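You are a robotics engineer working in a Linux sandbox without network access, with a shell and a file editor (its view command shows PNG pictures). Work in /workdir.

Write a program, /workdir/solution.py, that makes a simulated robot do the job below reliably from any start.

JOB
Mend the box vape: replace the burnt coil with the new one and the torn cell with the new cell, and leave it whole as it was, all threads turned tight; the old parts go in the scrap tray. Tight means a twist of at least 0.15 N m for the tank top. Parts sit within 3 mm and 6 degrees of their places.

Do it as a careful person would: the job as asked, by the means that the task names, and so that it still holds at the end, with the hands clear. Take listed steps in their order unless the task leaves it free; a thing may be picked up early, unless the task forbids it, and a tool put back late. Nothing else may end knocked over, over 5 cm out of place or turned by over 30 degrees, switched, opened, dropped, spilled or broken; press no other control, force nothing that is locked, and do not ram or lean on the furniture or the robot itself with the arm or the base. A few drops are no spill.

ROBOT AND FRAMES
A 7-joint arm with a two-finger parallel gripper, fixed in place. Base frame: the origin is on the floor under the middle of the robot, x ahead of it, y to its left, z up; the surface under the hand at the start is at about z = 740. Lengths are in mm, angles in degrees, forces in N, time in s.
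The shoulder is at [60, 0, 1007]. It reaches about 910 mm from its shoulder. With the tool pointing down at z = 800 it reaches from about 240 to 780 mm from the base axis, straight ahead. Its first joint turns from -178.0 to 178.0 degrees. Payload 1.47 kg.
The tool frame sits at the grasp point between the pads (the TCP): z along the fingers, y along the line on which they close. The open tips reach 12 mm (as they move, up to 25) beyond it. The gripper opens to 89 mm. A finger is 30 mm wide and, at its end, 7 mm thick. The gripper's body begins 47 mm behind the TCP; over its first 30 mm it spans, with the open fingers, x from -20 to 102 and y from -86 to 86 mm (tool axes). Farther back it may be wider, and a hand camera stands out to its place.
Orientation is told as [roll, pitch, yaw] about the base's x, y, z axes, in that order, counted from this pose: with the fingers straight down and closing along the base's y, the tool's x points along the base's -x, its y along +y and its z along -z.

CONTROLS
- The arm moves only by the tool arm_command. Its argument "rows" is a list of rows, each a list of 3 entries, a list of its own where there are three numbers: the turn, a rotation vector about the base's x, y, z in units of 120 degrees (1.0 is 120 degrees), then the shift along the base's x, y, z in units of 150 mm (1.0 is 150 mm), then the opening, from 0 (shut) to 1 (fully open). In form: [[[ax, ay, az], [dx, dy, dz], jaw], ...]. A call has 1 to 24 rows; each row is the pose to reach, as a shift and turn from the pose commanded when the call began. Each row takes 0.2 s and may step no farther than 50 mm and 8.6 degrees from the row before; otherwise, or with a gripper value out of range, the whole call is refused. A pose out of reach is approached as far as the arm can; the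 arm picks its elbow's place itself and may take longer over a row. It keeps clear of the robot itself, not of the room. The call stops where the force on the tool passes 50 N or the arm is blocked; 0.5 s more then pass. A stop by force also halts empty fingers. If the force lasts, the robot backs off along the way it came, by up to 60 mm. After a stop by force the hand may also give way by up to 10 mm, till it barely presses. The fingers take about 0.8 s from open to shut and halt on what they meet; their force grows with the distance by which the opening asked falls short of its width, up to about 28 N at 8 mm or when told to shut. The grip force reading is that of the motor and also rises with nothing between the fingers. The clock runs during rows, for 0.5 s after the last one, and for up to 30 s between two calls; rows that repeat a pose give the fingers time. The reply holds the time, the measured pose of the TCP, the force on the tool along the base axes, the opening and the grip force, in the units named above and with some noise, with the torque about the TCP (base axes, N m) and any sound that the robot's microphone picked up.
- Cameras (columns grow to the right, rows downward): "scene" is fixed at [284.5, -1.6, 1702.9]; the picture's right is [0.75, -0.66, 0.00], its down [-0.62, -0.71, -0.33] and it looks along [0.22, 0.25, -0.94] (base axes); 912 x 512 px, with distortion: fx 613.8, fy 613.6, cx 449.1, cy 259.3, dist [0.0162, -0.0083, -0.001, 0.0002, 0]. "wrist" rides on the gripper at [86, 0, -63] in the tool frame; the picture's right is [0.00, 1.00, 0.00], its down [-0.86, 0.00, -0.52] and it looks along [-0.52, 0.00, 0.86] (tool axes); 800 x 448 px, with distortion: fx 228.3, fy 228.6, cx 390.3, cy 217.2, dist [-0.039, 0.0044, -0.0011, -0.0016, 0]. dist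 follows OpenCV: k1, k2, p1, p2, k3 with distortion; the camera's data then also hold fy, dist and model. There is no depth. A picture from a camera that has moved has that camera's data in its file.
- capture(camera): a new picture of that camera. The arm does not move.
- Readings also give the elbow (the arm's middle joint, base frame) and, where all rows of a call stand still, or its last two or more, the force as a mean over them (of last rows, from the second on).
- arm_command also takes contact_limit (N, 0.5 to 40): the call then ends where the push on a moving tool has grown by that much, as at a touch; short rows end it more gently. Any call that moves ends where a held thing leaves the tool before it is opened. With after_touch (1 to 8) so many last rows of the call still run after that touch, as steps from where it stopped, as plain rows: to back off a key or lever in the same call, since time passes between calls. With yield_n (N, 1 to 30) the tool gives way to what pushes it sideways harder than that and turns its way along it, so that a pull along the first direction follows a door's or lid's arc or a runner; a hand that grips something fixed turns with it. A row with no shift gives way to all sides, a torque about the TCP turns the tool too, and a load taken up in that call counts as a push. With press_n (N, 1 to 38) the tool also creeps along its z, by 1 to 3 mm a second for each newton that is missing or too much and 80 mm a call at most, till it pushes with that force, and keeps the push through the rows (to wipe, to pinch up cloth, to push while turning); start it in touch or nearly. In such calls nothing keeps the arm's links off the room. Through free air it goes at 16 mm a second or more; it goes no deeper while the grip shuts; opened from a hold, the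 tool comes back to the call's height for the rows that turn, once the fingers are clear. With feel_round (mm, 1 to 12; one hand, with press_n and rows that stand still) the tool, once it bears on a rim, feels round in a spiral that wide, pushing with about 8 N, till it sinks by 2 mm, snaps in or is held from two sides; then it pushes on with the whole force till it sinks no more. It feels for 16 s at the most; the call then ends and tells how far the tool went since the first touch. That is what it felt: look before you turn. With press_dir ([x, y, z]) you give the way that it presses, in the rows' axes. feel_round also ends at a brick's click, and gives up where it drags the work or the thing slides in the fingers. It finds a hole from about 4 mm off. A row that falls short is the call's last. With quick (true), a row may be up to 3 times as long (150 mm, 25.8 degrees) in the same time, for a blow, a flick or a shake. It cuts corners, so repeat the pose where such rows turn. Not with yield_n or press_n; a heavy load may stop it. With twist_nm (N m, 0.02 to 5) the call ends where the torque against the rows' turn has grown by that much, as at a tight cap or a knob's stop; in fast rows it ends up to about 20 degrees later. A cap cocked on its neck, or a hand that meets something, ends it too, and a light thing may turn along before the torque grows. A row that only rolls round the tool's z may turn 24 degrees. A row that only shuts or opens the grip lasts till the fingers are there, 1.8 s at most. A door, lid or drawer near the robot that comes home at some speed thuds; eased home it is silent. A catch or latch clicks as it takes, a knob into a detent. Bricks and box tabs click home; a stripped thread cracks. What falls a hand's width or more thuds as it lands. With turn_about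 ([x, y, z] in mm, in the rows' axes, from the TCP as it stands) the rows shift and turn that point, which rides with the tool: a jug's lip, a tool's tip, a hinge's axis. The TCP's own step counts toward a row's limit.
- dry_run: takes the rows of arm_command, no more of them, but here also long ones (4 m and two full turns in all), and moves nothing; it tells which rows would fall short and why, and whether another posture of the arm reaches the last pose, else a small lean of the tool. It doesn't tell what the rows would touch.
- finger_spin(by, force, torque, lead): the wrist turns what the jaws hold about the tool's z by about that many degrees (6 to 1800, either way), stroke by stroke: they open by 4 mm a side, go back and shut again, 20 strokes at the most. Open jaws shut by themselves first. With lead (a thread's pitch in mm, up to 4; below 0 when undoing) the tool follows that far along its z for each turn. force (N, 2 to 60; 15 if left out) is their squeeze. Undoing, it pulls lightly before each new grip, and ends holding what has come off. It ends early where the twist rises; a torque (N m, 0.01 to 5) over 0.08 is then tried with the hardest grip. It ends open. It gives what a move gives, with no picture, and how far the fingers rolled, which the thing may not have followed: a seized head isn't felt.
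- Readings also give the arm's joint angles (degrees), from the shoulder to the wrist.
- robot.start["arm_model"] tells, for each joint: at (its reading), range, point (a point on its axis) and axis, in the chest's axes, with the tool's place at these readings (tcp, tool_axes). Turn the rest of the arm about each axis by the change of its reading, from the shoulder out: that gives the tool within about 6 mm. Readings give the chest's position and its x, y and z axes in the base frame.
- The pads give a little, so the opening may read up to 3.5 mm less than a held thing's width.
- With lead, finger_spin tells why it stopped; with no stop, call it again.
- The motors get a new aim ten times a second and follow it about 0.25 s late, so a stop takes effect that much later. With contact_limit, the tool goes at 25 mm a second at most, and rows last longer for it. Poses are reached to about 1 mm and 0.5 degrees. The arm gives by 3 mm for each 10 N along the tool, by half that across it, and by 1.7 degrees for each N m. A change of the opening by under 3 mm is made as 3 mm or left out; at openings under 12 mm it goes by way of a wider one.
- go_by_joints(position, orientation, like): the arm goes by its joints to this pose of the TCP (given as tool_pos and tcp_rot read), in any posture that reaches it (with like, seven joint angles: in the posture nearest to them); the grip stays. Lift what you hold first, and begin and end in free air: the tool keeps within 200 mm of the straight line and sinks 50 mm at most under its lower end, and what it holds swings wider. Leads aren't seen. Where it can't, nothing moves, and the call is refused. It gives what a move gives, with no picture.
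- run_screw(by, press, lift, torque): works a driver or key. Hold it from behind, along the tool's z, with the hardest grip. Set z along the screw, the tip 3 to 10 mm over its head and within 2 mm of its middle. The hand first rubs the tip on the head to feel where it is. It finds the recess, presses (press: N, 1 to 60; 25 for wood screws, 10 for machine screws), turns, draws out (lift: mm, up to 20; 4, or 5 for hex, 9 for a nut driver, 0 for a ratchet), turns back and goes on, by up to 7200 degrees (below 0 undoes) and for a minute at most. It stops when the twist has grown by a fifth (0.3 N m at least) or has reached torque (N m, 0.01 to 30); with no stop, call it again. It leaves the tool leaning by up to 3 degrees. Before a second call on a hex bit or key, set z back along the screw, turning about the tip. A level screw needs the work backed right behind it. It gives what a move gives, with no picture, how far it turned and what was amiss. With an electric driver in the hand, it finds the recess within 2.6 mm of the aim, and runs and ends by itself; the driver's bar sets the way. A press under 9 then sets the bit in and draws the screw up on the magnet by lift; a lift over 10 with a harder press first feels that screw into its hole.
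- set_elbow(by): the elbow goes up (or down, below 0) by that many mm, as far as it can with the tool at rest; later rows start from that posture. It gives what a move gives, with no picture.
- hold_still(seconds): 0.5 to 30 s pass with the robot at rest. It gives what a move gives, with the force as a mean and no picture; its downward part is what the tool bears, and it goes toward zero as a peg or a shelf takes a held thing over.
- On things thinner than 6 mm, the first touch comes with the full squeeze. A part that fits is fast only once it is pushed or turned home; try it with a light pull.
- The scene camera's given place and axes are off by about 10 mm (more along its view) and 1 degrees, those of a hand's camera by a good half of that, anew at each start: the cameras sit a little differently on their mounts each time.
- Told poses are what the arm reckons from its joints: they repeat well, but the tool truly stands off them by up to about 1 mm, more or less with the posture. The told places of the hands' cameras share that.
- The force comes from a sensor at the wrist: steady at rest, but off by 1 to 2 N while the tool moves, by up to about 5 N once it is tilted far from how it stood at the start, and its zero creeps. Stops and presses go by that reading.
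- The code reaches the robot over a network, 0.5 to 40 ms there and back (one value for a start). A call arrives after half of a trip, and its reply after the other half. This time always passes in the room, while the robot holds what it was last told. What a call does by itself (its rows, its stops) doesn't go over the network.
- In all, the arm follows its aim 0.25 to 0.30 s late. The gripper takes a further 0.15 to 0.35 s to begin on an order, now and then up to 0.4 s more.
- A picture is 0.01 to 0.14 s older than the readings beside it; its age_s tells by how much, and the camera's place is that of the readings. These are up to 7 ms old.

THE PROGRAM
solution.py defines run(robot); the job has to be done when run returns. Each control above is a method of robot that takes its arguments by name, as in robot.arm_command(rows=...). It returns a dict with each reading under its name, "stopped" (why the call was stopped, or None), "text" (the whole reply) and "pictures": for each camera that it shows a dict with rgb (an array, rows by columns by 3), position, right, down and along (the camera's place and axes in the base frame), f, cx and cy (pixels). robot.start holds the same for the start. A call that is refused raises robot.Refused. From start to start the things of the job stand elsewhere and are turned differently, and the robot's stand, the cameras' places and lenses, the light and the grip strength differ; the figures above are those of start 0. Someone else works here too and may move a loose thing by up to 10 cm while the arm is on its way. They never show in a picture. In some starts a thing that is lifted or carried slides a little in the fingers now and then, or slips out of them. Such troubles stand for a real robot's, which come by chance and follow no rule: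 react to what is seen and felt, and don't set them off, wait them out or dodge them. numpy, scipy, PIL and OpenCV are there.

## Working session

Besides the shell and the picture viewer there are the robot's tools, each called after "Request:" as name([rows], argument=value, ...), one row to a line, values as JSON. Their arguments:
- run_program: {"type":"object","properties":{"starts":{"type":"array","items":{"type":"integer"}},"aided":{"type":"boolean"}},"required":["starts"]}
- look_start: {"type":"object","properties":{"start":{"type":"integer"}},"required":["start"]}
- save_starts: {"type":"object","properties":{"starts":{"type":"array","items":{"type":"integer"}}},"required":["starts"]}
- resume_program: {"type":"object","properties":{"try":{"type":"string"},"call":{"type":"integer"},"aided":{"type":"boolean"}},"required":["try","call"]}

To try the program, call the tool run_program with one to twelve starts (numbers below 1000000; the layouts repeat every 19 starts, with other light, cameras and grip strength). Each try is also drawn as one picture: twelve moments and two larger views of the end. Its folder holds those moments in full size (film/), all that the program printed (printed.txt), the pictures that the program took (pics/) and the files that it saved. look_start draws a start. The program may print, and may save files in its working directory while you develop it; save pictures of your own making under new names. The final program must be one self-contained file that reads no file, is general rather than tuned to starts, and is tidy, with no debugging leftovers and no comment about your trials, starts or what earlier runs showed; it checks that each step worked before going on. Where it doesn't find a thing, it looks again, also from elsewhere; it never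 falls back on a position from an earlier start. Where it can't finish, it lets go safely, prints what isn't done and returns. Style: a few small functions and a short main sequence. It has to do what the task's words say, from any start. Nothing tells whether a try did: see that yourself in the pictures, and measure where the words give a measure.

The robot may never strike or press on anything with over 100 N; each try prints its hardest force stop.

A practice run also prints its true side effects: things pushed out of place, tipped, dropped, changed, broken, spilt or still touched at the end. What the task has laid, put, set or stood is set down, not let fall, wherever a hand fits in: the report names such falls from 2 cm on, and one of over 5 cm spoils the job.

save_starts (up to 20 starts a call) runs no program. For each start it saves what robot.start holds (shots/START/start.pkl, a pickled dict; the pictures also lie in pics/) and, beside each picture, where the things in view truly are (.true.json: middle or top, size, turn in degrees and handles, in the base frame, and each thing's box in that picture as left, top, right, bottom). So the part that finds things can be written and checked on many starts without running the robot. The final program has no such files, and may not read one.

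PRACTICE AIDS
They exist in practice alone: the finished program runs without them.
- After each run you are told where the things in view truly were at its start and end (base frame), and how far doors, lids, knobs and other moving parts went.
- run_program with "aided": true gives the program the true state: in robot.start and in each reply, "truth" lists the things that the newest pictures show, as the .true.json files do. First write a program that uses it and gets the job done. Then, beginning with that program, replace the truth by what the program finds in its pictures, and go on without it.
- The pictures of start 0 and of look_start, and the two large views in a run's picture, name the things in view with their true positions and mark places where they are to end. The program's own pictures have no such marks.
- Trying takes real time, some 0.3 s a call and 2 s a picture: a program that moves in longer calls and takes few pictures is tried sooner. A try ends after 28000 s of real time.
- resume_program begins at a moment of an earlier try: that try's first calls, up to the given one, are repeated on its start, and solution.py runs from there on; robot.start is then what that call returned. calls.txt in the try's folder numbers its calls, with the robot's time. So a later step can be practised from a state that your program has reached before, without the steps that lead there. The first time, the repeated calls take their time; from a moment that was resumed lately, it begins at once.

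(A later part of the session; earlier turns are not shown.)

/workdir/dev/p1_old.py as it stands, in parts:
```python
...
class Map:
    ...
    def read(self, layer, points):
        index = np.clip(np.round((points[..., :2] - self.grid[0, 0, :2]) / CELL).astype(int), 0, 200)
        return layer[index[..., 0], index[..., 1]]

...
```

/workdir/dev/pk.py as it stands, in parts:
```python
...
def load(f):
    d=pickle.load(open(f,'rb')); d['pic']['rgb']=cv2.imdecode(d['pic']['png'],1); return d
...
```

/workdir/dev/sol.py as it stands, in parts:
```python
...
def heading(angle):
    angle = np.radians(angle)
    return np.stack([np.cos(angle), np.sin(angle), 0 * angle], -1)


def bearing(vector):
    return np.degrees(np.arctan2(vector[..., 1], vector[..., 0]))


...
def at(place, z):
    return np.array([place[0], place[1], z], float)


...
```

```bash
cd /workdir/dev; python - <<'E'
import pickle,glob,re
for r in sorted(glob.glob('../runs/0[2-9]*')):
    try: tr=pickle.load(open(r+'/trace.pkl','rb')); log=open(r+'/log.txt').read()
    except: continue
    rows={x[0]:x for x in tr}
    for m in re.finditer(r'#(\d+) t=\S+ v\d+ >> swing_to (.*)',log):
        c=int(m.group(1))
        if c<5: continue
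        nxt=[rows[k] for k in (c+1,c+2) if k in rows]
        ok=any(x[1]=='go_by_joints' for x in nxt)
        print(r[8:],c,re.sub(' +',' ',m.group(2)),'OK' if ok else 'REFUSED',nxt[0][3],nxt[0][4],nxt[0][5],nxt[0][8],'->',nxt[-1][8] if ok else '')
E
tail -8 ../runs/050_start83/log.txt | cut -c1-250; grep -n "swing_to" ../runs/050_start83/log.txt; cat ../runs/050_start83/printed.txt | head -3
```

```text
033_start3 92 ( [ 487.9 -109.4 -0. ] 118.06) REFUSED [463.9, -104.3, 1060.8] [-0.4, 70.9, 104.6] 27.2 [-97.6, -41.7, 100.9, 115.2, 141.8, -53.1, -71.7] -> 
034_start39 504 ( [496.1 -62.6 -0. ] 320.00) OK [453.9, -56.9, 1060.0] [0.2, 0.2, -40.5] 88.9 [-105.8, 43.3, 121.7, 115.3, -35.4, 90.7, -115.6] -> [-2.8, -7.5, -5.1, 109.8, -0.5, 77.8, -140.3]
034_start40 208 ( [473.5 160.5 0. ] 71.20) OK [569.7, 194.3, 1060.1] [0.0, 0.1, 90.1] 43.9 [76.5, 34.2, -79.1, 83.0, 33.4, 89.8, 89.4] -> [21.4, -7.1, -0.2, 109.5, 0.1, 77.5, 111.3]
034_start40 469 ( [406.9 290.6 0. ] 320.00) OK [371.5, 265.6, 1060.1] [0.1, 0.0, 2.2] 88.7 [-63.4, 33.6, 121.6, 114.4, -28.2, 85.2, -116.7] -> [42.7, -5.3, -2.5, 107.5, -0.4, 77.7, -135.0]
034_start40 492 ( [495.9 -63.7 -0. ] 320.00) OK [554.1, -70.8, 1060.7] [0.1, -0.1, -41.4] 88.7 [99.0, -21.1, -94.0, 96.3, -21.2, 82.6, -131.0] -> [-1.1, -7.7, -6.7, 110.0, -0.8, 77.5, -140.1]
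034_start43 194 ( [497.4 -50.6 -0. ] 252.69) OK [641.5, -65.1, 1059.6] [0.1, -0.2, -113.3] 88.8 [-50.6, 44.1, 78.2, 69.4, -43.6, 96.9, -50.0] -> [-5.8, -7.9, -0.7, 110.3, -0.1, 77.3, -73.5]
034_start54 391 ( [380.4 324.5 0. ] 196.41) OK [411.3, 350.1, 1060.8] [-0.1, 30.0, -123.2] 32.5 [-81.7, 27.3, 130.7, 129.5, -23.8, 40.6, 4.3] -> [43.2, -4.7, 2.1, 107.0, 0.1, 77.7, -11.7]
034_start54 476 ( [455.3 206.6 0. ] 65.82) OK [568.8, 258.7, 1061.0] [0.2, -0.1, 90.1] 17.9 [75.8, 44.7, -83.5, 73.7, 44.9, 97.2, 91.7] -> [26.4, -6.4, 1.0, 108.7, 0.2, 77.8, 117.1]
035_start43 478 ( [485.2 120.8 0. ] 40.00) OK [507.0, 126.4, 1059.7] [-0.1, 0.1, 48.0] 31.6 [100.2, 32.5, -104.6, 103.1, 31.3, 86.5, 123.1] -> [12.9, -7.4, 2.8, 109.7, 0.3, 77.6, 141.9]
035_start45 154 ( [498.4 -40.6 -0. ] 40.00) OK [589.1, -47.7, 1059.6] [0.1, -0.2, 29.5] 0.0 [56.0, 38.5, -88.5, 86.6, 38.7, 91.8, 119.8] -> [-5.2, -7.5, 0.0, 109.7, -0.1, 78.0, 139.5]
035_start46 389 ( [407.3 290. 0. ] 320.00) OK [483.6, 344.5, 1060.2] [-0.2, 0.0, 1.4] 88.7 [-16.2, 35.0, 79.7, 82.5, -34.5, 90.4, -120.4] -> [43.9, -5.3, -3.9, 107.5, -0.2, 77.7, -135.4]
035_start50 200 ( [493.5 80.4 0. ] 80.69) OK [570.6, 92.4, 1060.2] [0.1, -0.1, 90.0] 29.4 [75.1, 37.9, -91.4, 89.6, 37.9, 91.3, 74.3] -> [10.1, -7.6, 0.3, 110.0, 0.1, 77.6, 100.5]
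035_start50 351 ( [484.4 124.1 0. ] 40.00) OK [426.0, 109.2, 1059.8] [0.1, -0.1, 54.0] 31.7 [-63.6, -45.7, 55.2, 118.1, 36.1, 91.8, 108.8] -> [11.9, -7.3, 4.0, 109.6, 0.7, 77.6, 141.4]
035_start51 397 ( [495.4 67.8 0. ] 252.88) OK [495.7, 68.1, 1060.5] [0.0, 0.0, -99.4] 88.4 [85.1, -21.5, -64.6, 109.0, -19.5, 81.1, -55.4] -> [9.3, -7.5, -0.4, 109.8, -0.1, 77.7, -71.7]
035_start52 416 ( [495.9 64.1 0. ] 40.00) OK [540.4, 69.1, 1060.2] [0.2, 0.1, 41.0] 0.0 [84.3, 34.6, -98.8, 98.0, 34.1, 88.5, 121.5] -> [-1.9, -7.6, 9.4, 109.9, 1.5, 77.7, 139.5]
037_start0 210 ( [436.8 243.4 0. ] 320.00) OK [568.9, 316.8, 1060.2] [-0.1, -0.1, -5.2] 88.8 [-8.1, 48.6, 80.1, 63.1, -48.9, 100.6, -119.6] -> [33.8, -6.1, -0.8, 108.4, -0.2, 77.6, -136.2]
037_start0 241 ( [422.7 267. 0. ] 180.68) OK [711.6, 450.7, 869.2] [-0.1, 18.5, -159.3] 44.3 [39.4, 74.4, -18.6, 21.9, 14.0, 66.7, 12.8] -> [38.3, -5.8, -1.8, 108.0, -0.1, 77.6, 3.7]
037_start0 248 ( [423.1 266.4 0. ] 320.00) OK [727.1, 457.7, 888.9] [0.3, 22.7, -146.4] 44.3 [34.7, 72.5, -0.3, 23.2, -0.5, 61.6, 1.3] -> [34.4, -5.8, 1.7, 108.1, 0.2, 77.6, -136.1]
037_start0 263 ( [416.3 276.9 0. ] 183.12) OK [691.2, 459.7, 868.6] [0.1, 16.9, -169.6] 44.0 [40.2, 75.3, -11.7, 18.8, 3.6, 71.2, 27.5] -> [39.6, -5.6, -1.4, 107.8, -0.4, 77.8, 1.2]
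037_start0 267 ( [416.7 276.3 0. ] 183.12) OK [704.3, 467.4, 869.8] [-0.3, 18.8, -143.5] 44.0 [35.9, 76.0, -0.5, 18.3, 1.1, 66.9, -1.0] -> [35.5, -5.7, 2.2, 108.0, 0.2, 77.5, 0.9]
037_start0 271 ( [416.3 276.9 0. ] 183.12) OK [704.1, 467.6, 879.8] [0.2, 19.1, -143.2] 44.0 [36.0, 74.6, 0.0, 19.4, 0.1, 67.0, -0.9] -> [36.2, -5.5, 1.6, 107.8, 0.1, 77.7, 0.9]
037_start1 142 ( [499.9 -9.2 -0. ] 320.00) OK [517.3, -9.9, 1060.6] [0.0, 0.0, -35.3] 88.8 [-73.0, -11.6, 65.6, 106.1, 10.7, 79.0, -154.7] -> [-0.8, -7.7, -0.3, 110.1, -0.3, 77.6, -140.0]
037_start1 246 ( [499.5 21.5 0. ] 40.00) OK [553.1, 23.2, 1059.9] [-0.2, -0.1, 36.5] 0.0 [78.1, 28.2, -93.5, 97.2, 28.2, 85.1, 125.1] -> [-1.5, -7.7, 3.9, 110.0, 0.8, 77.7, 139.6]
037_start1 281 ( [498.5 38.1 0. ] 187.89) OK [567.8, 43.8, 1060.9] [0.1, 30.2, -167.6] 43.6 [-27.1, -16.8, 28.4, 127.8, 20.8, 38.6, -23.1] -> [3.8, -7.7, 1.0, 110.0, 0.4, 77.6, -7.5]
037_start1 289 ( [498.4 40.3 0. ] 180.74) OK [566.8, 45.9, 1059.7] [-0.2, 29.9, -175.1] 43.6 [13.0, -15.0, -7.3, 128.8, -3.4, 36.3, 2.7] -> [5.8, -7.7, -0.5, 110.1, -0.1, 77.5, -0.2]
037_start1 292 ( [498.4 40.5 0. ] 180.74) OK [565.9, 45.6, 1059.8] [-0.2, 29.9, -174.8] 43.6 [4.3, -15.1, 0.7, 129.0, 0.8, 36.2, -0.7] -> [4.2, -7.9, 1.0, 110.4, 0.1, 77.3, 0.0]
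037_start1 295 ( [498.4 40.1 0. ] 180.74) OK [566.6, 45.2, 1060.4] [-0.1, 29.6, -174.3] 43.6 [1.7, -14.8, 3.1, 128.4, 2.1, 36.9, -2.2] -> [1.4, -7.7, 3.5, 110.0, 0.7, 77.5, -0.8]
037_start11 289 ( [479.1 143.2 0. ] 320.00) OK [498.0, 148.7, 1061.0] [-0.1, -0.1, -17.1] 89.0 [-81.6, 13.2, 107.9, 104.9, -12.9, 79.5, -133.7] -> [22.2, -7.1, -3.1, 109.4, -0.6, 77.7, -137.2]
037_start3 76 ( [ 474.4 -157.9 -0. ] 197.47) OK [551.2, -182.7, 1059.5] [0.1, 38.9, 179.0] 67.5 [-155.9, 20.4, 135.2, 132.4, -0.8, 25.7, -22.0] -> [-19.7, -7.1, -1.0, 109.5, -0.4, 77.6, -19.8]
037_start3 96 ( [ 473.8 -159.6 -0. ] 196.95) OK [542.7, -182.8, 1060.1] [0.4, 39.0, 178.5] 67.5 [-75.1, -22.7, 45.6, 130.0, 53.2, 40.0, -59.4] -> [-19.9, -7.0, -1.2, 109.4, 0.0, 77.8, -19.2]
037_start3 104 ( [ 474.1 -158.8 -0. ] 191.98) OK [540.8, -181.5, 1060.2] [0.0, 38.9, 173.5] 67.5 [-63.5, -20.8, 37.4, 132.1, 45.1, 33.7, -48.8] -> [-21.2, -7.2, 0.3, 109.6, -0.1, 77.5, -14.3]
037_start3 107 ( [ 474.2 -158.5 -0. ] 191.98) OK [541.4, -181.5, 1060.3] [-0.1, 39.1, 173.6] 67.5 [-63.2, -20.6, 37.1, 132.2, 45.2, 33.4, -49.0] -> [-20.8, -6.9, -0.2, 109.3, 0.0, 77.8, -14.4]
037_start3 110 ( [ 474.4 -158.1 -0. ] 191.98) OK [541.4, -181.0, 1060.4] [0.1, 39.1, 173.8] 67.5 [-66.0, -21.4, 39.6, 132.0, 46.8, 34.2, -50.0] -> [-21.0, -7.2, 0.3, 109.5, -0.2, 77.6, -14.1]
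037_start4 126 ( [437.3 242.4 0. ] 252.87) OK [443.8, 246.0, 1059.9] [-0.2, 0.1, -78.0] 88.4 [-56.3, -26.7, 73.0, 105.4, 25.7, 83.8, -90.2] -> [34.0, -6.1, -1.1, 108.5, -0.3, 77.6, -68.8]
037_start4 175 ( [458.4 199.6 0. ] 40.00) OK [590.7, 257.7, 1059.9] [-0.1, -0.2, 57.9] 88.4 [69.3, 46.6, -80.4, 67.5, 46.5, 98.5, 124.3] -> [20.2, -6.6, 5.9, 108.9, 0.9, 77.6, 142.6]
037_start5 83 ( [485.9 117.8 0. ] 180.00) OK [496.6, 120.3, 1060.7] [0.0, 30.0, -166.4] 30.0 [32.5, -27.2, -15.0, 138.0, -13.8, 39.0, 12.2] -> [15.0, -7.3, 0.3, 109.6, 0.2, 77.8, 1.5]
037_start5 86 ( [485.8 118.1 0. ] 180.00) OK [497.4, 121.2, 1060.1] [0.0, 30.1, -166.5] 30.0 [62.1, -34.5, -39.2, 136.2, -36.8, 45.7, 29.2] -> [14.3, -7.2, 1.1, 109.7, 0.1, 77.8, 1.4]
037_start5 89 ( [485.8 118.2 0. ] 180.00) OK [497.0, 121.2, 1060.1] [0.0, 30.3, -166.5] 30.0 [62.4, -34.9, -39.5, 136.5, -37.5, 45.6, 29.7] -> [15.8, -7.3, -0.3, 109.6, 0.0, 77.6, 1.7]
037_start5 92 ( [486. 117.5 0. ] 180.00) OK [496.4, 120.4, 1060.2] [0.0, 30.2, -166.5] 30.0 [68.9, -38.3, -43.9, 135.8, -43.0, 48.9, 33.4] -> [15.3, -7.4, 0.1, 109.8, 0.1, 77.6, 1.8]
037_start5 95 ( [486. 117.4 0. ] 180.00) OK [497.0, 120.6, 1059.5] [-0.2, 30.0, -166.4] 30.0 [67.6, -37.3, -43.2, 135.8, -41.3, 48.1, 32.1] -> [14.7, -7.3, 0.6, 109.7, 0.2, 77.7, 2.0]
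037_start5 98 ( [486.1 117.1 0. ] 180.00) OK [497.2, 119.8, 1060.3] [0.2, 30.0, -165.8] 30.0 [71.5, -39.6, -45.6, 135.3, -44.8, 50.4, 34.0] -> [14.4, -7.2, 0.7, 109.5, 0.4, 77.8, 1.6]
037_start6 375 ( [492.1 88.3 0. ] 40.00) OK [514.4, 93.0, 1059.9] [0.0, -0.2, 44.2] 89.0 [104.9, 19.6, -104.8, 104.7, 19.3, 80.9, 131.9] -> [10.0, -7.6, 1.4, 110.0, 0.3, 77.4, 140.9]
037_start7 361 ( [493.3 81.6 0. ] 40.00) OK [553.2, 91.3, 1059.4] [0.1, 0.1, 43.3] 88.3 [81.9, 23.5, -86.4, 95.5, 23.7, 83.7, 129.8] -> [10.2, -7.4, 0.5, 109.7, -0.1, 77.8, 141.4]
037_start9 146 ( [415.1 278.8 0. ] 320.00) OK [381.2, 256.0, 1059.6] [0.2, -0.2, 0.4] 26.7 [-63.5, 35.0, 120.8, 114.2, -29.7, 85.8, -115.6] -> [36.1, -5.4, 2.0, 107.6, 0.1, 77.9, -136.0]
037_start9 516 ( [442.4 232.9 0. ] 107.12) OK [447.7, 234.6, 1060.0] [0.1, -0.1, 134.8] 88.8 [-52.5, -21.9, 71.1, 106.4, 20.9, 81.8, 59.3] -> [27.3, -6.1, 3.7, 108.4, 0.5, 77.7, 76.1]
038_start0 268 ( [473.7 160.1 0. ] 71.51) OK [570.3, 192.9, 1060.8] [-0.2, 0.3, 90.2] 30.0 [77.3, 48.5, -94.3, 81.4, 48.8, 98.7, 80.7] -> [22.5, -7.1, -1.4, 109.4, 0.1, 77.6, 110.9]
038_start0 599 ( [500. -2.4 -0. ] 40.00) OK [561.8, -2.9, 1059.8] [-0.1, -0.3, 33.9] 88.8 [71.2, 20.2, -84.1, 96.0, 20.4, 82.0, 130.8] -> [-2.6, -7.6, 2.1, 109.9, 0.4, 77.8, 139.5]
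038_start1 148 ( [493.9 -77.6 -0. ] 40.00) OK [616.0, -96.8, 1060.2] [-0.3, -0.2, 25.2] 88.8 [41.2, 39.9, -80.0, 77.3, 39.3, 93.1, 121.6] -> [-8.9, -7.4, -1.1, 109.7, -0.3, 77.8, 138.9]
038_start10 234 ( [471.3 167. 0. ] 320.00) OK [554.7, 196.6, 1060.6] [0.0, -0.1, -14.7] 88.8 [-38.7, 32.9, 82.8, 86.8, -32.7, 88.7, -121.7] -> [21.8, -6.9, 0.1, 109.2, 0.3, 77.8, -137.6]
038_start10 252 ( [462.9 189.1 0. ] 40.00) OK [489.1, 199.3, 1060.0] [0.0, 0.0, 55.9] 44.0 [118.4, 10.6, -99.7, 102.9, 10.7, 79.1, 140.6] -> [17.2, -6.9, 7.5, 109.1, 0.8, 77.7, 142.4]
038_start11 149 ( [471.4 166.6 0. ] 252.71) OK [585.9, 207.0, 1060.0] [0.1, 0.1, -87.6] 89.0 [-29.2, 41.2, 81.1, 76.6, -40.7, 94.1, -47.1] -> [19.7, -7.0, 2.2, 109.3, 0.2, 77.5, -70.6]
038_start11 207 ( [473.9 159.4 0. ] 40.00) OK [423.7, 142.4, 1059.9] [0.1, 0.3, 58.4] 27.2 [-45.2, -31.8, 51.5, 117.8, 24.2, 84.1, 120.6] -> [12.5, -7.0, 8.0, 109.3, 1.0, 77.7, 141.6]
038_start3 106 ( [ 476.7 -150.7 -0. ] 320.00) OK [600.9, -190.2, 1060.2] [0.2, -0.3, -51.9] 46.5 [-67.5, 41.1, 78.5, 74.3, -40.4, 94.0, -124.5] -> [-14.9, -7.1, -4.7, 109.4, -0.5, 77.8, -142.0]
038_start3 287 ( [497.2 -52.9 -0. ] 40.00) OK [489.7, -52.7, 1059.8] [0.0, -0.1, 27.8] 0.0 [80.8, 43.0, -114.2, 108.8, 38.6, 91.7, 112.9] -> [-6.2, -7.8, -0.7, 110.2, 0.0, 77.5, 139.4]
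038_start3 515 ( [ 476.9 -150.2 -0. ] 320.00) OK [601.3, -190.8, 1059.6] [0.2, -0.1, -51.7] 88.5 [-67.3, 41.1, 78.1, 74.0, -40.2, 94.2, -124.9] -> [-15.2, -7.0, -4.2, 109.3, -0.7, 77.8, -142.0]
038_start3 608 ( [ 482.2 -132.3 -0. ] 40.00) OK [477.4, -130.6, 1059.9] [0.3, 0.0, 18.3] 40.8 [85.7, 23.3, -115.9, 109.6, 21.3, 81.9, 126.4] -> [-15.0, -7.1, -2.3, 109.5, -0.1, 77.6, 138.2]
038_start3 692 ( [ 474.7 -157.2 -0. ] 320.00) OK [514.0, -169.5, 1061.1] [0.0, 0.0, -52.2] 41.2 [-100.8, 21.6, 93.8, 99.5, -21.8, 82.6, -131.5] -> [-16.9, -7.0, -3.5, 109.4, -0.6, 77.6, -141.7]
038_start4 610 ( [499.8 -15.7 -0. ] 40.00) OK [574.3, -17.9, 1059.8] [-0.2, -0.2, 32.5] 0.0 [65.2, 32.7, -89.1, 91.8, 32.8, 87.7, 122.5] -> [1.4, -7.8, -3.2, 110.1, -0.4, 77.6, 140.1]
038_start5 249 ( [482.8 129.9 0. ] 320.00) OK [430.3, 115.2, 1060.4] [-0.1, 0.2, -18.6] 26.6 [-117.6, 23.0, 143.0, 119.0, -13.8, 80.2, -131.4] -> [20.4, -7.4, -3.2, 109.7, -0.3, 77.5, -137.7]
038_start5 638 ( [468.5 174.7 0. ] 40.00) OK [497.4, 185.2, 1059.9] [-0.1, -0.4, 54.7] 0.0 [105.5, 29.5, -101.0, 101.6, 29.3, 85.0, 125.5] -> [16.5, -6.9, 6.3, 109.2, 0.6, 77.7, 142.2]
038_start5 729 ( [478.7 144.4 0. ] 40.00) OK [514.9, 154.6, 1060.4] [-0.2, 0.3, 50.7] 41.4 [104.3, 9.2, -90.9, 101.1, 9.1, 79.3, 141.0] -> [13.8, -7.2, 4.8, 109.6, 0.8, 77.5, 141.7]
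038_start7 169 ( [484.2 124.7 0. ] 252.91) OK [473.0, 121.8, 1060.0] [0.1, 0.3, -92.9] 88.8 [92.1, -25.8, -62.1, 111.1, -22.7, 82.1, -51.3] -> [18.8, -7.2, -2.3, 109.5, -0.2, 77.9, -70.8]
038_start7 318 ( [ 451.7 -214.4 -0. ] 320.00) OK [593.8, -283.0, 1060.1] [0.3, 0.0, -59.3] 88.3 [-67.3, 52.6, 85.4, 61.1, -54.4, 103.5, -124.1] -> [-24.0, -6.4, -4.5, 108.6, -0.4, 77.8, -142.9]
038_start9 122 ( [408.2 288.8 0. ] 320.00) OK [434.1, 308.2, 1060.2] [0.1, 0.2, 1.4] 88.8 [-41.3, 11.5, 87.7, 100.0, -11.5, 79.8, -133.0] -> [43.2, -5.1, -3.3, 107.3, -0.4, 78.1, -135.5]
038_start9 213 ( [427.8 258.8 0. ] 320.00) OK [556.1, 336.5, 1060.9] [-0.1, -0.2, -3.2] 88.8 [-5.9, 48.3, 79.9, 63.2, -48.7, 100.5, -119.4] -> [34.5, -5.7, 0.5, 107.9, 0.1, 78.1, -136.4]
039_start10 477 ( [485.2 120.6 0. ] 40.00) OK [556.1, 137.2, 1059.4] [0.4, -0.2, 48.1] 0.0 [81.8, 34.3, -89.9, 91.2, 34.7, 89.2, 123.1] -> [12.6, -7.3, 3.1, 109.7, 0.3, 77.5, 141.6]
039_start12 613 ( [496.9 55.5 0. ] 118.45) OK [473.4, 52.3, 1060.9] [0.0, 71.1, 124.9] 27.2 [108.2, -30.1, -57.1, 136.7, -84.7, 108.9, 127.6] -> [8.4, -7.7, -1.0, 110.0, -0.3, 77.6, 62.6]
039_start13 332 ( [484.5 123.4 0. ] 40.00) OK [552.6, 141.0, 1061.1] [0.2, -0.1, 48.3] 44.4 [82.9, 26.5, -84.3, 92.4, 26.8, 85.4, 128.6] -> [14.1, -7.5, 2.0, 109.8, 0.1, 77.5, 141.8]
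039_start13 492 ( [492.4 86.6 0. ] 252.87) OK [499.5, 88.6, 1059.9] [0.0, 0.1, -97.1] 88.8 [82.5, -15.4, -63.0, 108.1, -13.9, 79.3, -60.0] -> [11.0, -7.5, 0.2, 109.9, 0.1, 77.6, -71.7]
039_start14 259 ( [467.3 177.8 0. ] 40.00) OK [453.3, 171.3, 1059.8] [0.3, -0.1, 54.5] 0.0 [130.0, 24.1, -119.2, 111.2, 21.4, 81.8, 130.8] -> [17.3, -6.7, 5.7, 109.0, 0.8, 77.8, 142.0]
039_start14 427 ( [487. 113.2 0. ] 40.00) OK [543.4, 126.0, 1060.8] [-0.1, 0.1, 46.9] 67.2 [87.3, 26.6, -89.7, 95.5, 26.5, 84.9, 128.2] -> [12.3, -7.2, 2.4, 109.5, 0.2, 77.9, 141.8]
039_start14 620 ( [487.7 110.1 0. ] 40.00) OK [542.9, 122.3, 1060.5] [-0.2, 0.1, 46.5] 67.6 [87.6, 25.8, -89.8, 96.0, 25.7, 84.4, 128.6] -> [13.2, -7.4, 1.0, 109.8, 0.3, 77.5, 141.5]
039_start15 227 ( [486.6 114.9 0. ] 40.00) OK [504.4, 119.1, 1059.8] [0.1, 0.0, 47.1] 44.0 [100.0, 33.8, -106.0, 103.9, 32.4, 87.3, 122.1] -> [15.1, -7.4, -0.1, 109.7, 0.2, 77.6, 141.6]
039_start15 421 ( [471.8 165.5 0. ] 40.00) OK [514.8, 181.1, 1059.9] [-0.3, 0.1, 53.2] 0.0 [99.1, 25.9, -93.7, 98.3, 25.8, 84.0, 129.0] -> [15.0, -7.1, 6.5, 109.4, 0.7, 77.6, 142.0]
039_start15 603 ( [485.1 121.2 0. ] 40.00) OK [472.8, 118.6, 1059.9] [0.1, 0.1, 47.6] 41.6 [121.0, 25.1, -118.3, 111.1, 22.1, 82.1, 129.5] -> [13.9, -7.4, 1.8, 109.7, 0.3, 77.6, 141.5]
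039_start15 678 ( [465.7 182. 0. ] 40.00) OK [502.5, 195.9, 1060.1] [-0.1, -0.2, 55.0] 41.1 [102.0, 32.1, -98.8, 99.1, 31.8, 86.7, 124.7] -> [16.3, -6.7, 7.3, 108.9, 1.0, 77.9, 141.9]
039_start16 226 ( [437.3 242.4 0. ] 320.00) OK [370.7, 206.5, 1060.8] [0.2, 0.1, -4.1] 39.3 [-81.0, 36.3, 131.4, 120.7, -26.3, 85.6, -117.2] -> [33.4, -6.2, -0.5, 108.4, -0.2, 77.7, -136.1]
039_start16 543 ( [468.3 175.2 0. ] 320.00) OK [518.8, 194.9, 1060.1] [0.2, 0.0, -13.3] 88.8 [-49.5, 34.2, 95.2, 95.5, -34.0, 88.1, -118.9] -> [23.8, -6.9, -0.5, 109.2, -0.1, 77.6, -137.3]
039_start16 607 ( [456. 205.2 0. ] 65.88) OK [570.5, 257.2, 1060.4] [0.0, 0.2, 90.3] 17.6 [75.8, 51.1, -91.3, 72.9, 52.3, 101.6, 88.1] -> [26.0, -6.7, 1.4, 109.1, 0.0, 77.5, 117.3]
039_start2 252 ( [485.3 120.4 0. ] 107.13) OK [493.5, 121.7, 1060.1] [-0.1, -0.1, 120.8] 88.8 [99.9, -24.6, -70.2, 107.0, -23.2, 82.4, 93.9] -> [14.2, -7.5, 1.5, 109.9, 0.2, 77.4, 74.5]
039_start2 608 ( [499.8 15.6 0. ] 40.00) OK [552.7, 18.3, 1060.1] [0.0, -0.2, 35.9] 0.0 [78.0, 25.8, -92.3, 97.5, 26.1, 84.1, 126.7] -> [-0.8, -7.7, 2.6, 110.1, 0.3, 77.5, 140.1]
< truncated lines 82-149 >
..., 1060.3] [-0.1, 0.0, 57.8] 35.1 [104.6, 36.7, -102.0, 99.7, 35.7, 89.1, 121.5] -> [21.8, -6.7, 4.7, 109.0, 0.5, 77.6, 142.9]
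042_start9 614 ( [493.7 79.3 0. ] 252.69) OK [630.4, 100.8, 1059.8] [0.1, 0.0, -98.2] 88.8 [-36.6, 45.7, 82.4, 71.3, -45.8, 97.7, -47.1] -> [8.7, -7.6, 1.7, 109.8, -0.1, 77.8, -71.5]
043_start0 583 ( [483.1 129. 0. ] 40.00) OK [525.2, 140.7, 1060.6] [-0.2, 0.1, 48.7] 88.8 [97.1, 18.8, -91.7, 99.5, 18.8, 81.5, 133.7] -> [13.6, -7.3, 3.0, 109.6, 0.5, 77.6, 141.5]
043_start11 181 ( [393.7 308.2 0. ] 40.00) OK [473.1, 370.9, 1059.4] [-0.1, -0.1, 72.0] 0.0 [95.7, 40.4, -83.2, 79.8, 40.1, 93.3, 125.5] -> [37.7, -5.1, 4.8, 107.3, 0.4, 77.7, 144.4]
043_start12 607 ( [ 487.9 -109.2 -0. ] 40.00) OK [568.0, -127.4, 1060.1] [0.0, -0.1, 21.4] 88.7 [48.6, 28.5, -81.4, 89.6, 28.3, 86.3, 125.0] -> [-14.1, -7.3, -0.3, 109.6, 0.1, 77.7, 138.5]
043_start15 235 ( [471.2 167.1 0. ] 107.10) OK [462.6, 164.5, 1060.2] [0.1, 0.0, 126.5] 88.9 [-60.5, -29.8, 65.8, 109.4, 27.1, 84.5, 52.8] -> [20.4, -7.0, 1.5, 109.3, 0.4, 77.6, 75.4]
043_start16 313 ( [442.5 232.8 0. ] 40.00) OK [546.4, 287.3, 1060.6] [0.1, -0.1, 62.0] 44.1 [80.8, 39.9, -79.4, 76.6, 39.3, 93.6, 125.5] -> [23.9, -6.4, 7.1, 108.7, 0.6, 77.6, 143.0]
043_start16 452 ( [468.1 175.7 0. ] 320.00) OK [523.5, 195.8, 1060.7] [-0.2, -0.3, -13.3] 88.8 [-47.1, 37.0, 95.5, 93.8, -37.2, 90.3, -117.2] -> [23.9, -7.1, -0.6, 109.5, -0.1, 77.3, -137.4]
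043_start16 559 ( [455.6 206. 0. ] 65.90) OK [569.4, 258.0, 1060.0] [-0.1, 0.4, 90.1] 18.1 [75.7, 43.4, -81.7, 74.0, 42.8, 96.0, 92.5] -> [25.4, -6.5, 1.9, 108.7, 0.4, 77.8, 117.0]
043_start16 651 ( [417. 275.9 0. ] 107.09) OK [404.9, 267.9, 1060.5] [0.0, -0.1, 140.5] 88.8 [121.2, -30.1, -66.3, 109.2, -27.4, 84.5, 100.4] -> [38.5, -5.4, -0.8, 107.7, -0.1, 77.8, 77.0]
043_start18 59 ( [495.8 64.6 0. ] 180.00) OK [568.6, 73.4, 1059.8] [0.2, 0.3, -172.3] 88.8 [75.2, 39.5, -94.5, 91.4, 39.3, 91.3, -26.8] -> [8.5, -7.8, -0.1, 110.2, 0.1, 77.5, 0.9]
043_start18 230 ( [ 487. -113.4 -0. ] 40.00) OK [559.2, -130.3, 1060.3] [0.0, -0.2, 21.0] 88.8 [51.5, 37.4, -92.2, 90.7, 37.5, 90.7, 118.4] -> [-12.9, -7.2, -1.8, 109.5, -0.2, 77.8, 138.6]
043_start2 55 ( [483.2 128.6 0. ] 320.00) OK [563.5, 149.9, 1060.5] [0.1, 0.2, -19.0] 88.8 [-45.4, 29.1, 81.1, 88.9, -28.5, 86.7, -124.8] -> [19.8, -7.3, -2.6, 109.7, -0.5, 77.6, -137.8]
043_start2 249 ( [473.5 160.7 0. ] 71.37) OK [569.4, 193.2, 1060.1] [0.1, 0.1, 90.2] 12.8 [77.6, 41.4, -87.2, 82.2, 41.3, 94.1, 84.6] -> [22.2, -7.2, -0.9, 109.6, -0.1, 77.4, 111.2]
043_start2 312 ( [473.7 160. 0. ] 71.42) OK [570.3, 192.2, 1059.8] [0.3, -0.1, 90.2] 30.5 [77.1, 41.9, -87.5, 81.9, 42.1, 94.6, 84.2] -> [20.9, -7.0, 0.1, 109.2, 0.2, 77.8, 110.8]
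043_start7 43 ( [493.2 82.4 0. ] 40.00) OK [550.7, 91.5, 1060.2] [0.0, -0.4, 43.4] 88.8 [81.6, 39.8, -98.4, 94.8, 39.6, 91.4, 118.7] -> [12.2, -7.5, -1.2, 109.8, -0.3, 77.7, 141.5]
043_start7 268 ( [495.9 -63.9 -0. ] 320.00) OK [591.7, -76.9, 1060.3] [0.1, 0.0, -41.3] 44.4 [-67.4, 36.1, 84.4, 85.3, -35.9, 90.5, -123.4] -> [-5.7, -7.9, -2.4, 110.3, -0.4, 77.4, -140.9]
044_start7 52 ( [476.6 151.2 0. ] 320.00) OK [487.1, 155.1, 1060.7] [-0.2, 0.0, -16.1] 88.8 [-66.9, 34.0, 107.8, 104.9, -32.3, 87.4, -117.9] -> [21.6, -7.1, -1.6, 109.4, -0.1, 77.7, -137.6]
044_start7 113 ( [ 478. -146.7 -0. ] 320.00) OK [550.9, -168.8, 1059.7] [0.1, -0.2, -51.0] 88.8 [-84.5, 31.6, 86.6, 90.8, -31.6, 87.3, -126.0] -> [-16.6, -7.3, -2.6, 109.6, -0.4, 77.5, -141.9]
045_start69 227 ( [496.8 56.9 0. ] 320.00) OK [470.8, 53.9, 1059.3] [0.0, 0.0, -33.5] 43.9 [74.1, -25.0, -54.6, 114.3, -20.4, 81.4, -121.0] -> [13.5, -7.5, -5.5, 109.8, -0.9, 77.8, -138.1]
045_start69 384 ( [484. 125.4 0. ] 40.00) OK [426.1, 110.7, 1060.2] [0.1, 0.1, 54.8] 32.4 [-48.8, -33.5, 49.9, 119.1, 25.0, 84.7, 118.6] -> [13.5, -7.3, 2.7, 109.6, 0.3, 77.6, 141.6]
045_start71 104 ( [471.6 166.2 0. ] 320.00) OK [562.8, 199.2, 1060.1] [0.0, -0.2, -14.5] 43.9 [-35.8, 33.5, 80.3, 84.6, -33.1, 89.1, -122.3] -> [23.2, -7.0, -1.0, 109.2, -0.4, 77.7, -137.0]
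045_start71 396 ( [444.7 228.6 0. ] 40.00) OK [451.2, 231.7, 1059.5] [0.1, -0.2, 60.7] 0.0 [119.1, 31.8, -107.8, 105.6, 30.5, 85.8, 125.3] -> [24.0, -6.3, 6.4, 108.5, 0.6, 77.8, 143.0]
045_start72 103 ( [478.4 145.5 0. ] 320.00) OK [513.8, 156.1, 1060.4] [-0.1, 0.0, -17.1] 14.3 [-67.4, 8.5, 91.5, 101.3, -8.7, 79.2, -137.1] -> [20.1, -7.2, -0.7, 109.5, -0.2, 77.7, -137.8]
045_start72 243 ( [484.4 123.9 0. ] 40.00) OK [517.6, 131.9, 1059.7] [0.1, -0.1, 48.5] 0.0 [96.9, 31.4, -100.7, 100.8, 31.0, 86.3, 123.7] -> [13.0, -7.1, 3.0, 109.3, 0.5, 78.0, 141.4]
045_start74 180 ( [371.2 335. 0. ] 40.00) OK [412.9, 374.1, 1060.3] [-0.2, -0.1, 75.8] 0.0 [113.9, 31.9, -88.4, 91.8, 31.8, 87.4, 128.4] -> [37.7, -4.7, 9.0, 106.8, 0.7, 77.6, 144.6]
045_start75 47 ( [499.1 30.4 0. ] 107.15) OK [522.8, 31.7, 1060.6] [0.3, 0.1, 110.7] 88.8 [78.2, -9.2, -69.2, 104.6, -8.8, 79.0, 80.3] -> [4.4, -7.8, -0.5, 110.3, 0.0, 77.4, 73.1]
045_start75 202 ( [493.5 80.6 0. ] 80.53) OK [570.2, 93.1, 1059.7] [0.3, 0.2, 89.9] 30.0 [74.0, 45.8, -97.3, 88.6, 45.3, 96.4, 70.0] -> [9.1, -7.6, 1.4, 109.9, 0.3, 77.6, 100.5]
045_start76 158 ( [436.4 244.1 0. ] 320.00) OK [486.7, 272.0, 1059.7] [0.1, -0.3, -4.7] 88.4 [-37.6, 23.3, 84.9, 94.9, -23.5, 83.2, -125.6] -> [32.2, -5.8, 0.7, 108.0, 0.2, 78.0, -136.4]
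045_start76 211 ( [489.6 101.3 0. ] 252.87) OK [497.9, 102.6, 1060.0] [-0.2, 0.0, -95.6] 88.8 [87.6, -16.1, -65.7, 107.4, -14.8, 79.9, -59.0] -> [12.2, -7.6, 1.0, 109.9, 0.1, 77.4, -71.5]
045_start78 55 ( [483.1 128.7 0. ] 320.00) OK [561.7, 150.0, 1060.0] [-0.1, -0.2, -19.0] 88.8 [-45.9, 27.5, 80.5, 89.8, -27.4, 85.8, -125.4] -> [20.4, -7.2, -3.2, 109.6, -0.4, 77.7, -137.7]
045_start78 214 ( [450.1 217.7 0. ] 40.00) OK [460.5, 222.7, 1060.7] [0.0, 0.1, 59.4] 0.0 [129.2, 15.8, -109.0, 105.7, 15.1, 80.0, 137.4] -> [20.9, -6.5, 7.7, 108.7, 0.9, 77.7, 142.7]
047_start83 41 ( [494.8 71.9 0. ] 107.26) OK [593.9, 86.4, 1060.3] [-0.1, 0.2, 115.7] 88.8 [67.3, 36.5, -83.7, 84.3, 36.1, 90.7, 50.1] -> [10.5, -7.4, -0.9, 109.7, -0.2, 77.9, 74.0]
048_start1 182 ( [489.6 101.3 0. ] 320.00) OK [600.6, 123.8, 1060.3] [0.0, -0.2, -22.7] 88.8 [-40.9, 40.2, 83.3, 79.8, -40.2, 93.5, -119.9] -> [15.6, -7.5, -2.1, 109.8, -0.2, 77.5, -138.0]
048_start1 278 ( [492.4 86.7 0. ] 180.00) OK [586.6, 102.9, 1060.3] [0.0, 0.3, -170.0] 88.8 [70.1, 32.6, -81.2, 86.0, 32.3, 88.3, -20.3] -> [11.0, -7.2, 0.5, 109.6, -0.2, 77.8, 1.4]
048_start1 751 ( [467.2 178. 0. ] 252.83) OK [496.2, 188.9, 1060.7] [0.1, 0.0, -86.2] 88.4 [-71.4, -22.4, 81.2, 101.7, 22.3, 82.4, -87.8] -> [25.6, -6.7, -1.8, 109.0, -0.3, 77.9, -69.6]
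048_start1 780 ( [497.3 -52.4 -0. ] 40.00) OK [666.2, -70.6, 1059.7] [-0.2, -0.4, 28.0] 88.4 [30.6, 51.4, -81.6, 59.0, 52.7, 102.5, 122.2] -> [-6.6, -7.7, -0.3, 110.1, 0.1, 77.5, 139.1]
048_start1 881 ( [471.8 165.5 0. ] 320.00) OK [464.3, 163.6, 1059.7] [0.3, -0.1, -14.4] 88.8 [-69.0, 37.8, 113.3, 108.9, -34.3, 88.2, -114.9] -> [24.7, -7.1, -2.7, 109.5, -0.3, 77.5, -137.5]
048_start1 912 ( [497.2 -52.7 -0. ] 40.00) OK [666.4, -70.3, 1059.2] [-0.1, -0.1, 28.3] 88.8 [30.3, 50.9, -80.2, 58.7, 51.6, 102.3, 122.4] -> [-7.0, -7.5, 0.0, 109.9, 0.1, 77.8, 139.2]
048_start12 250 ( [493.4 80.9 0. ] 80.68) OK [570.0, 92.6, 1060.3] [-0.1, -0.1, 90.2] 30.0 [75.7, 30.4, -85.7, 90.9, 30.5, 86.9, 78.8] -> [10.6, -7.6, 0.0, 109.9, -0.2, 77.5, 100.6]
048_start12 458 ( [493.6 80. 0. ] 40.00) OK [512.9, 83.3, 1059.7] [-0.3, -0.2, 42.9] 0.0 [84.0, 56.6, -113.5, 101.8, 51.7, 102.0, 107.8] -> [8.7, -7.5, 1.6, 109.9, 0.5, 77.7, 140.8]
048_start12 504 ( [494.8 72. 0. ] 118.42) OK [472.7, 68.5, 1060.8] [0.0, 70.8, 126.6] 27.2 [-25.9, -30.7, 57.8, 139.4, -53.5, 60.6, 112.6] -> [8.8, -7.7, 0.6, 110.0, 0.1, 77.6, 62.6]
048_start15 206 ( [449.9 218.1 0. ] 320.00) OK [487.9, 236.7, 1060.1] [0.0, 0.0, -8.1] 38.7 [-46.8, 33.2, 97.4, 97.6, -32.8, 87.6, -118.3] -> [34.7, -6.5, -5.1, 108.7, -0.7, 77.6, -136.1]
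048_start15 247 ( [457.6 201.4 0. ] 320.00) OK [444.6, 195.7, 1060.2] [0.0, 0.2, -16.2] 26.8 [101.3, -23.7, -61.9, 110.6, -20.8, 81.8, -119.1] -> [33.9, -6.7, -6.6, 109.0, -0.9, 77.5, -136.1]
048_start15 298 ( [485.8 118.3 0. ] 40.00) OK [520.6, 126.6, 1060.1] [0.0, -0.1, 47.7] 88.9 [96.9, 28.6, -99.5, 100.8, 28.4, 84.9, 125.7] -> [13.9, -7.3, 1.7, 109.5, 0.0, 77.8, 141.7]
048_start15 571 ( [465.7 182. 0. ] 40.00) OK [502.0, 195.7, 1060.4] [0.3, -0.3, 55.2] 0.0 [101.7, 32.0, -98.6, 99.0, 32.0, 87.0, 124.4] -> [17.0, -6.9, 6.6, 109.1, 0.9, 77.7, 142.0]
048_start16 206 ( [474.8 156.7 0. ] 252.91) OK [462.2, 151.8, 1060.6] [0.2, -0.2, -89.2] 88.8 [114.7, -46.5, -64.7, 108.9, -41.4, 94.1, -35.3] -> [19.8, -6.8, 0.9, 109.2, -0.1, 77.8, -70.5]
048_start4 455 ( [476. 153. 0.] 320.00) OK [500.8, 161.1, 1059.4] [0.2, -0.2, -16.0] 44.0 [-68.1, 22.9, 101.9, 103.3, -22.6, 82.0, -126.0] -> [21.9, -7.1, -1.6, 109.5, -0.4, 77.6, -137.2]
048_start50 483 ( [499. 32.3 0. ] 40.00) OK [519.6, 33.3, 1060.4] [0.2, -0.2, 37.7] 0.0 [79.6, 51.6, -111.3, 101.8, 47.9, 98.8, 109.4] -> [-1.6, -7.8, 5.3, 110.1, 0.8, 77.5, 139.8]
048_start50 661 ( [497.6 49.1 0. ] 84.41) OK [569.6, 57.0, 1059.3] [0.1, 0.3, 90.3] 27.2 [70.4, 50.6, -101.9, 89.8, 49.7, 99.3, 62.6] -> [7.6, -7.8, -1.0, 110.2, -0.4, 77.5, 96.5]
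048_start74 203 ( [397.1 303.8 0. ] 40.00) OK [429.1, 328.8, 1060.2] [0.1, -0.1, 71.1] 0.0 [114.9, 35.3, -96.8, 96.0, 35.1, 89.0, 124.7] -> [36.7, -5.1, 5.0, 107.4, 0.6, 77.6, 144.2]
048_start83 41 ( [494.7 72.5 0. ] 107.26) OK [592.5, 87.1, 1059.9] [0.1, -0.1, 115.5] 88.8 [67.3, 36.5, -83.7, 84.3, 36.2, 91.1, 50.3] -> [8.5, -7.5, 0.8, 109.9, 0.2, 77.7, 73.7]
048_start83 565 ( [491.2 -93.5 -0. ] 40.00) OK [575.9, -109.4, 1060.4] [0.0, 0.1, 23.2] 88.8 [50.0, 32.9, -84.3, 87.9, 32.7, 88.7, 122.6] -> [-11.8, -7.4, -0.4, 109.7, -0.3, 77.8, 138.7]
048_start9 203 ( [446.3 225.5 0. ] 107.08) OK [431.0, 217.8, 1060.2] [0.0, -0.2, 133.8] 88.8 [-60.0, -41.2, 65.5, 109.3, 36.9, 90.7, 45.4] -> [28.5, -6.2, 1.7, 108.5, 0.0, 77.8, 76.4]
048_start9 344 ( [464.1 186.1 0. ] 320.00) OK [520.2, 207.8, 1060.1] [0.3, -0.2, -12.3] 88.8 [-46.1, 35.8, 94.5, 94.0, -35.7, 88.9, -117.8] -> [25.1, -6.7, -0.2, 109.0, -0.3, 77.8, -137.0]
049_start1 10 ( [495.1 69.7 0. ] 40.00) OK [653.0, 91.5, 1060.7] [-0.4, 0.0, 42.6] 88.8 [49.6, 52.4, -86.4, 62.9, 54.3, 103.2, 121.0] -> [10.0, -7.5, -0.8, 109.8, -0.1, 77.8, 141.3]
049_start1 126 ( [499.5 22.4 0. ] 320.00) OK [458.9, 21.2, 1060.0] [0.0, -0.1, -37.0] 27.2 [82.5, -39.9, -57.8, 115.6, -33.0, 88.5, -110.2] -> [4.0, -7.9, -1.0, 110.3, -0.2, 77.4, -139.5]
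050_start1 549 ( [499.6 19.2 0. ] 40.00) OK [556.3, 21.3, 1060.4] [0.3, -0.2, 36.2] 88.8 [76.2, 25.1, -89.9, 96.4, 25.5, 84.3, 127.4] -> [-2.4, -7.8, 4.5, 110.1, 0.8, 77.6, 139.7]
050_start10 475 ( [493.1 82.6 0. ] 40.00) OK [456.1, 76.5, 1060.1] [0.0, 0.3, 42.8] 88.4 [107.6, 42.2, -120.4, 114.3, 35.1, 90.4, 116.6] -> [13.0, -7.6, -2.0, 110.0, -0.4, 77.5, 141.7]
050_start13 127 ( [455.7 205.7 0. ] 220.57) REFUSED [439.7, 198.6, 1060.3] [-0.1, 15.5, -115.0] 30.7 [-80.6, 45.1, 123.7, 123.0, -33.3, 71.6, -10.5] -> 
050_start13 129 ( [456. 205.1 0. ] 220.57) REFUSED [440.2, 197.7, 1060.7] [-0.1, 15.2, -115.4] 30.7 [-81.3, 44.2, 123.9, 122.8, -32.5, 71.5, -10.8] -> 
050_start3 237 ( [ 461.6 -192.2 -0. ] 320.00) OK [603.5, -251.4, 1059.5] [0.1, -0.2, -57.1] 88.8 [-65.9, 52.1, 86.0, 63.4, -54.0, 102.9, -122.4] -> [-14.5, -6.8, -10.5, 108.8, -1.1, 77.8, -142.2]
050_start3 336 ( [495.5 -67.2 -0. ] 40.00) OK [506.1, -69.0, 1060.3] [0.3, 0.1, 26.0] 0.0 [83.4, 27.4, -108.4, 106.1, 26.1, 84.2, 123.9] -> [-7.9, -7.5, -0.9, 109.8, 0.0, 77.7, 138.8]
050_start3 581 ( [ 486. -117.5 -0. ] 252.88) OK [491.0, -119.3, 1060.5] [-0.1, -0.1, -120.8] 88.8 [64.6, -21.7, -67.9, 107.6, -20.3, 81.5, -57.8] -> [-12.9, -7.4, -2.4, 109.8, -0.1, 77.5, -74.6]
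050_start5 665 ( [483.9 125.9 0. ] 40.00) OK [482.8, 124.4, 1059.6] [0.0, 0.1, 48.3] 41.1 [121.7, 20.4, -116.1, 109.1, 18.4, 80.8, 132.7] -> [12.8, -7.4, 3.5, 109.7, 0.6, 77.6, 141.5]
050_start50 310 ( [493.6 79.9 0. ] 80.91) OK [570.2, 92.6, 1060.9] [-0.3, 0.2, 90.2] 29.4 [75.6, 40.3, -93.8, 89.8, 40.2, 92.3, 72.6] -> [10.4, -7.3, 0.0, 109.5, 0.2, 78.0, 100.2]
050_start50 412 ( [493.6 80. 0. ] 80.93) OK [570.5, 92.1, 1060.5] [0.1, 0.2, 90.2] 30.4 [73.7, 47.3, -98.6, 88.5, 46.9, 97.3, 68.7] -> [10.9, -7.3, -0.4, 109.7, 0.0, 77.9, 100.3]
050_start50 628 ( [497.5 49.5 0. ] 84.45) OK [571.1, 56.7, 1060.6] [0.3, 0.0, 90.1] 27.2 [71.8, 42.0, -95.6, 90.1, 41.7, 93.9, 67.6] -> [7.0, -7.7, -0.6, 109.9, 0.0, 77.7, 96.3]
050_start83 41 ( [494.7 72.4 0. ] 107.26) OK [592.4, 86.4, 1059.7] [0.0, 0.1, 115.7] 88.8 [67.7, 36.2, -83.7, 84.6, 35.9, 90.6, 50.2] -> [9.5, -7.8, -0.1, 110.1, 0.0, 77.5, 73.5]
050_start83 260 ( [493.6 80. 0. ] 80.87) REFUSED [569.4, 93.0, 1060.0] [0.0, -0.1, 90.0] 30.0 [-115.2, -14.8, 117.2, 92.1, 13.3, 81.3, 90.8] -> 
050_start83 262 ( [476. 153.1 0. ] 180.00) REFUSED [621.8, 199.3, 1060.3] [-0.2, -0.2, -162.2] 30.0 [-136.9, -29.5, 144.0, 66.9, 17.0, 88.8, -7.5] -> 
050_start86 530 ( [451.9 214. 0. ] 320.00) OK [559.8, 265.0, 1060.4] [0.0, -0.1, -9.1] 88.9 [-22.9, 44.4, 84.9, 75.8, -44.6, 96.5, -117.4] -> [33.8, -6.6, -4.9, 108.8, -0.3, 77.7, -136.3]
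050_start86 681 ( [498.8 -34.6 -0. ] 107.37) OK [696.7, -48.6, 1060.4] [0.3, 0.2, 103.3] 88.9 [19.3, 55.5, -76.0, 39.8, 56.9, 108.0, 55.1] -> [-4.0, -7.9, -0.5, 110.4, -0.1, 77.3, 72.3]
050_start89 265 ( [490.8 95.5 0. ] 40.00) OK [409.2, 79.3, 1060.5] [0.2, 0.0, 50.9] 26.4 [-61.5, -46.4, 50.2, 121.9, 34.0, 91.8, 108.4] -> [11.0, -7.3, 1.5, 109.7, 0.1, 77.7, 141.4]
050_start89 337 ( [476.9 150.1 0. ] 40.00) OK [454.2, 142.8, 1060.4] [0.1, -0.4, 51.1] 0.0 [113.5, 40.6, -117.3, 111.8, 35.7, 89.6, 118.0] -> [15.3, -7.1, 4.2, 109.3, 0.5, 77.7, 141.8]
#258 t=476.9 v71 >> seat ( tank glass)
#260 t=481.2 v71 >> swing_to ( [493.6  80.    0. ] 80.87)
#261 t=483.6 v71 >> put ( tank glass)
#261 t=483.6 v71 spot_for ( load False) = [621.6 199.7 774.1   0.    0.  197.8] 
#262 t=488.4 v71 >> swing_to ( [476.  153.1   0. ] 180.00)
#269 t=518.4 v71 touch ( 765.00) = True [622.1 199.5 774.2] +9.2
#271 t=523.7 v71 LAST time: 523.7 | tool_pos: [621.7, 199.6, 929.4] | tcp_rot: [-0.2, -0.1, -162.1] | ft_force: [-0.1, 0.3, -0.7] | moment: [-0.01, -0.01, -0.02] | grip_width: 44.0 | grip_force: 0.1 | joint angles: [-133.0, -30.6, 144.4, 87.6, 18.9, 
#271 t=523.7 v71 END {'tank top': ([654.0, 87.0, 760.0], 0), 'tank glass': ([622.0, 199.0, 755.0], 180), 'cell cap': ([570.0, 56.0, 831.0], 0), 'burnt coil': ([493.0, 103.0, 756.0], 0), 'new coil': ([570.0, 92.0, 837.0], 0), 'new cell': ([507.0, -82.
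2:#1 t=0.0 v1 >> swing_to ( [494.7  78.5 688.5] 50)
11:#41 t=69.0 v20 >> swing_to ( [494.7  72.4   0. ] 107.26)
106:#260 t=481.2 v71 >> swing_to ( [493.6  80.    0. ] 80.87)
109:#262 t=488.4 v71 >> swing_to ( [476.  153.1   0. ] 180.00)
Stopped: it found no way there; nothing moved. Not done: fit the glass; fit the tank top; turn it tight; pull off the cell cap; scrap the torn cell; fit the new cell; fit the cell cap; press it home; check that the old parts are in the tray
```

```bash
cd /workdir/dev; cat > /tmp/t.py <<'E'

def run(robot):
    s=robot.hold_still(seconds=0.5); p=np.array(s['tool_pos']); side=bearing(p); tw=(s['tcp_rot'][2]-side)%360
    print(p,s['joint angles'],tw)
    for name,r,z,t in [('same',500,1060,tw),('r560',560,1060,tw),('r440',440,1060,tw),('z1120',500,1120,tw),('z1000',500,1000,tw),('t180',500,1060,180),('t40',500,1060,40),('t320',500,1060,320)]:
        try:
            s=robot.go_by_joints(position=list(at(r*heading(side),z)),orientation=[0,0,side+t],like=[side,10,0,100,0,70,180-t])
            print(name,'OK',s['joint angles'],s['grip_width'],s['time']); break
        except robot.Refused as e: print(name,e)
E
cat sol.py /tmp/t.py > ../solution.py
```

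```text
(no output)
```

Request:
resume_program(try="050_start13", call=128)

```text
start 13: the program ran to its end; ended at 236 s after 9 calls; force stops 0; side effects: vp top is still touched; picture: runs/051_start13/film.png
truly, at the start (base frame, mm): new coil middle [508.0, 71.0, 752.0], turned 68.0 degrees; tank glass middle [570.0, 143.0, 845.0], turned -90.0 degrees; new cell middle [497.0, 449.0, 772.0], turned 110.0 degrees; tank top middle [570.0, 143.0, 853.0], turned -90.0 degrees; drip tip middle [570.0, 143.0, 878.0], turned -90.0 degrees; cell cap middle [570.0, 107.0, 831.0], turned -90.0 degrees; scrap top [560.0, -65.0, 744.0], turned -90.0 degrees; thumb nut middle [490.0, -240.0, 747.0], turned -90.0 degrees; thumb nut middle [550.0, -240.0, 747.0], turned -90.0 degrees; bearing bar middle [535.0, -310.0, 747.0], turned -90.0 degrees; bearing bar middle [535.0, -365.0, 747.0], turned -90.0 degrees; thumb nut middle [610.0, -240.0, 747.0], turned -90.0 degrees; side frame middle [535.0, -425.0, 775.0], turned -90.0 degrees; scrap tray middle [560.0, -65.0, 750.0], turned -90.0 degrees
truly, at the end (base frame, mm): new coil middle [508.0, 71.0, 752.0], turned 68.0 degrees; tank glass middle [570.0, 143.0, 845.0], turned -89.0 degrees; new cell middle [497.0, 449.0, 772.0], turned 110.0 degrees; tank top middle [440.0, 205.0, 1041.0], turned -22.0 degrees; drip tip middle [435.0, 183.0, 1051.0], turned -22.0 degrees; cell cap middle [570.0, 107.0, 831.0], turned -89.0 degrees; burnt coil middle [570.0, 143.0, 837.0], turned -89.0 degrees; scrap top [560.0, -65.0, 744.0], turned -90.0 degrees; box vape middle [570.0, 125.0, 790.0], turned -89.0 degrees; spares holder middle [540.0, 295.0, 753.0], turned -90.0 degrees; scrap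 tray middle [560.0, -65.0, 750.0], turned -90.0 degrees; vape leaflet middle [800.0, 137.0, 873.0], turned -76.0 degrees
[ 439.5  198.4 1059.7] [-80.7, 45.1, 123.7, 123.1, -33.4, 71.6, -10.5] 220.60453304824784
same it found no way there; nothing moved
r560 it found no way there; nothing moved
r440 it found no way there; nothing moved
z1120 it found no way there; nothing moved
z1000 it found no way there; nothing moved
t180 it found no way there; nothing moved
t40 it found no way there; nothing moved
t320 it found no way there; nothing moved
```

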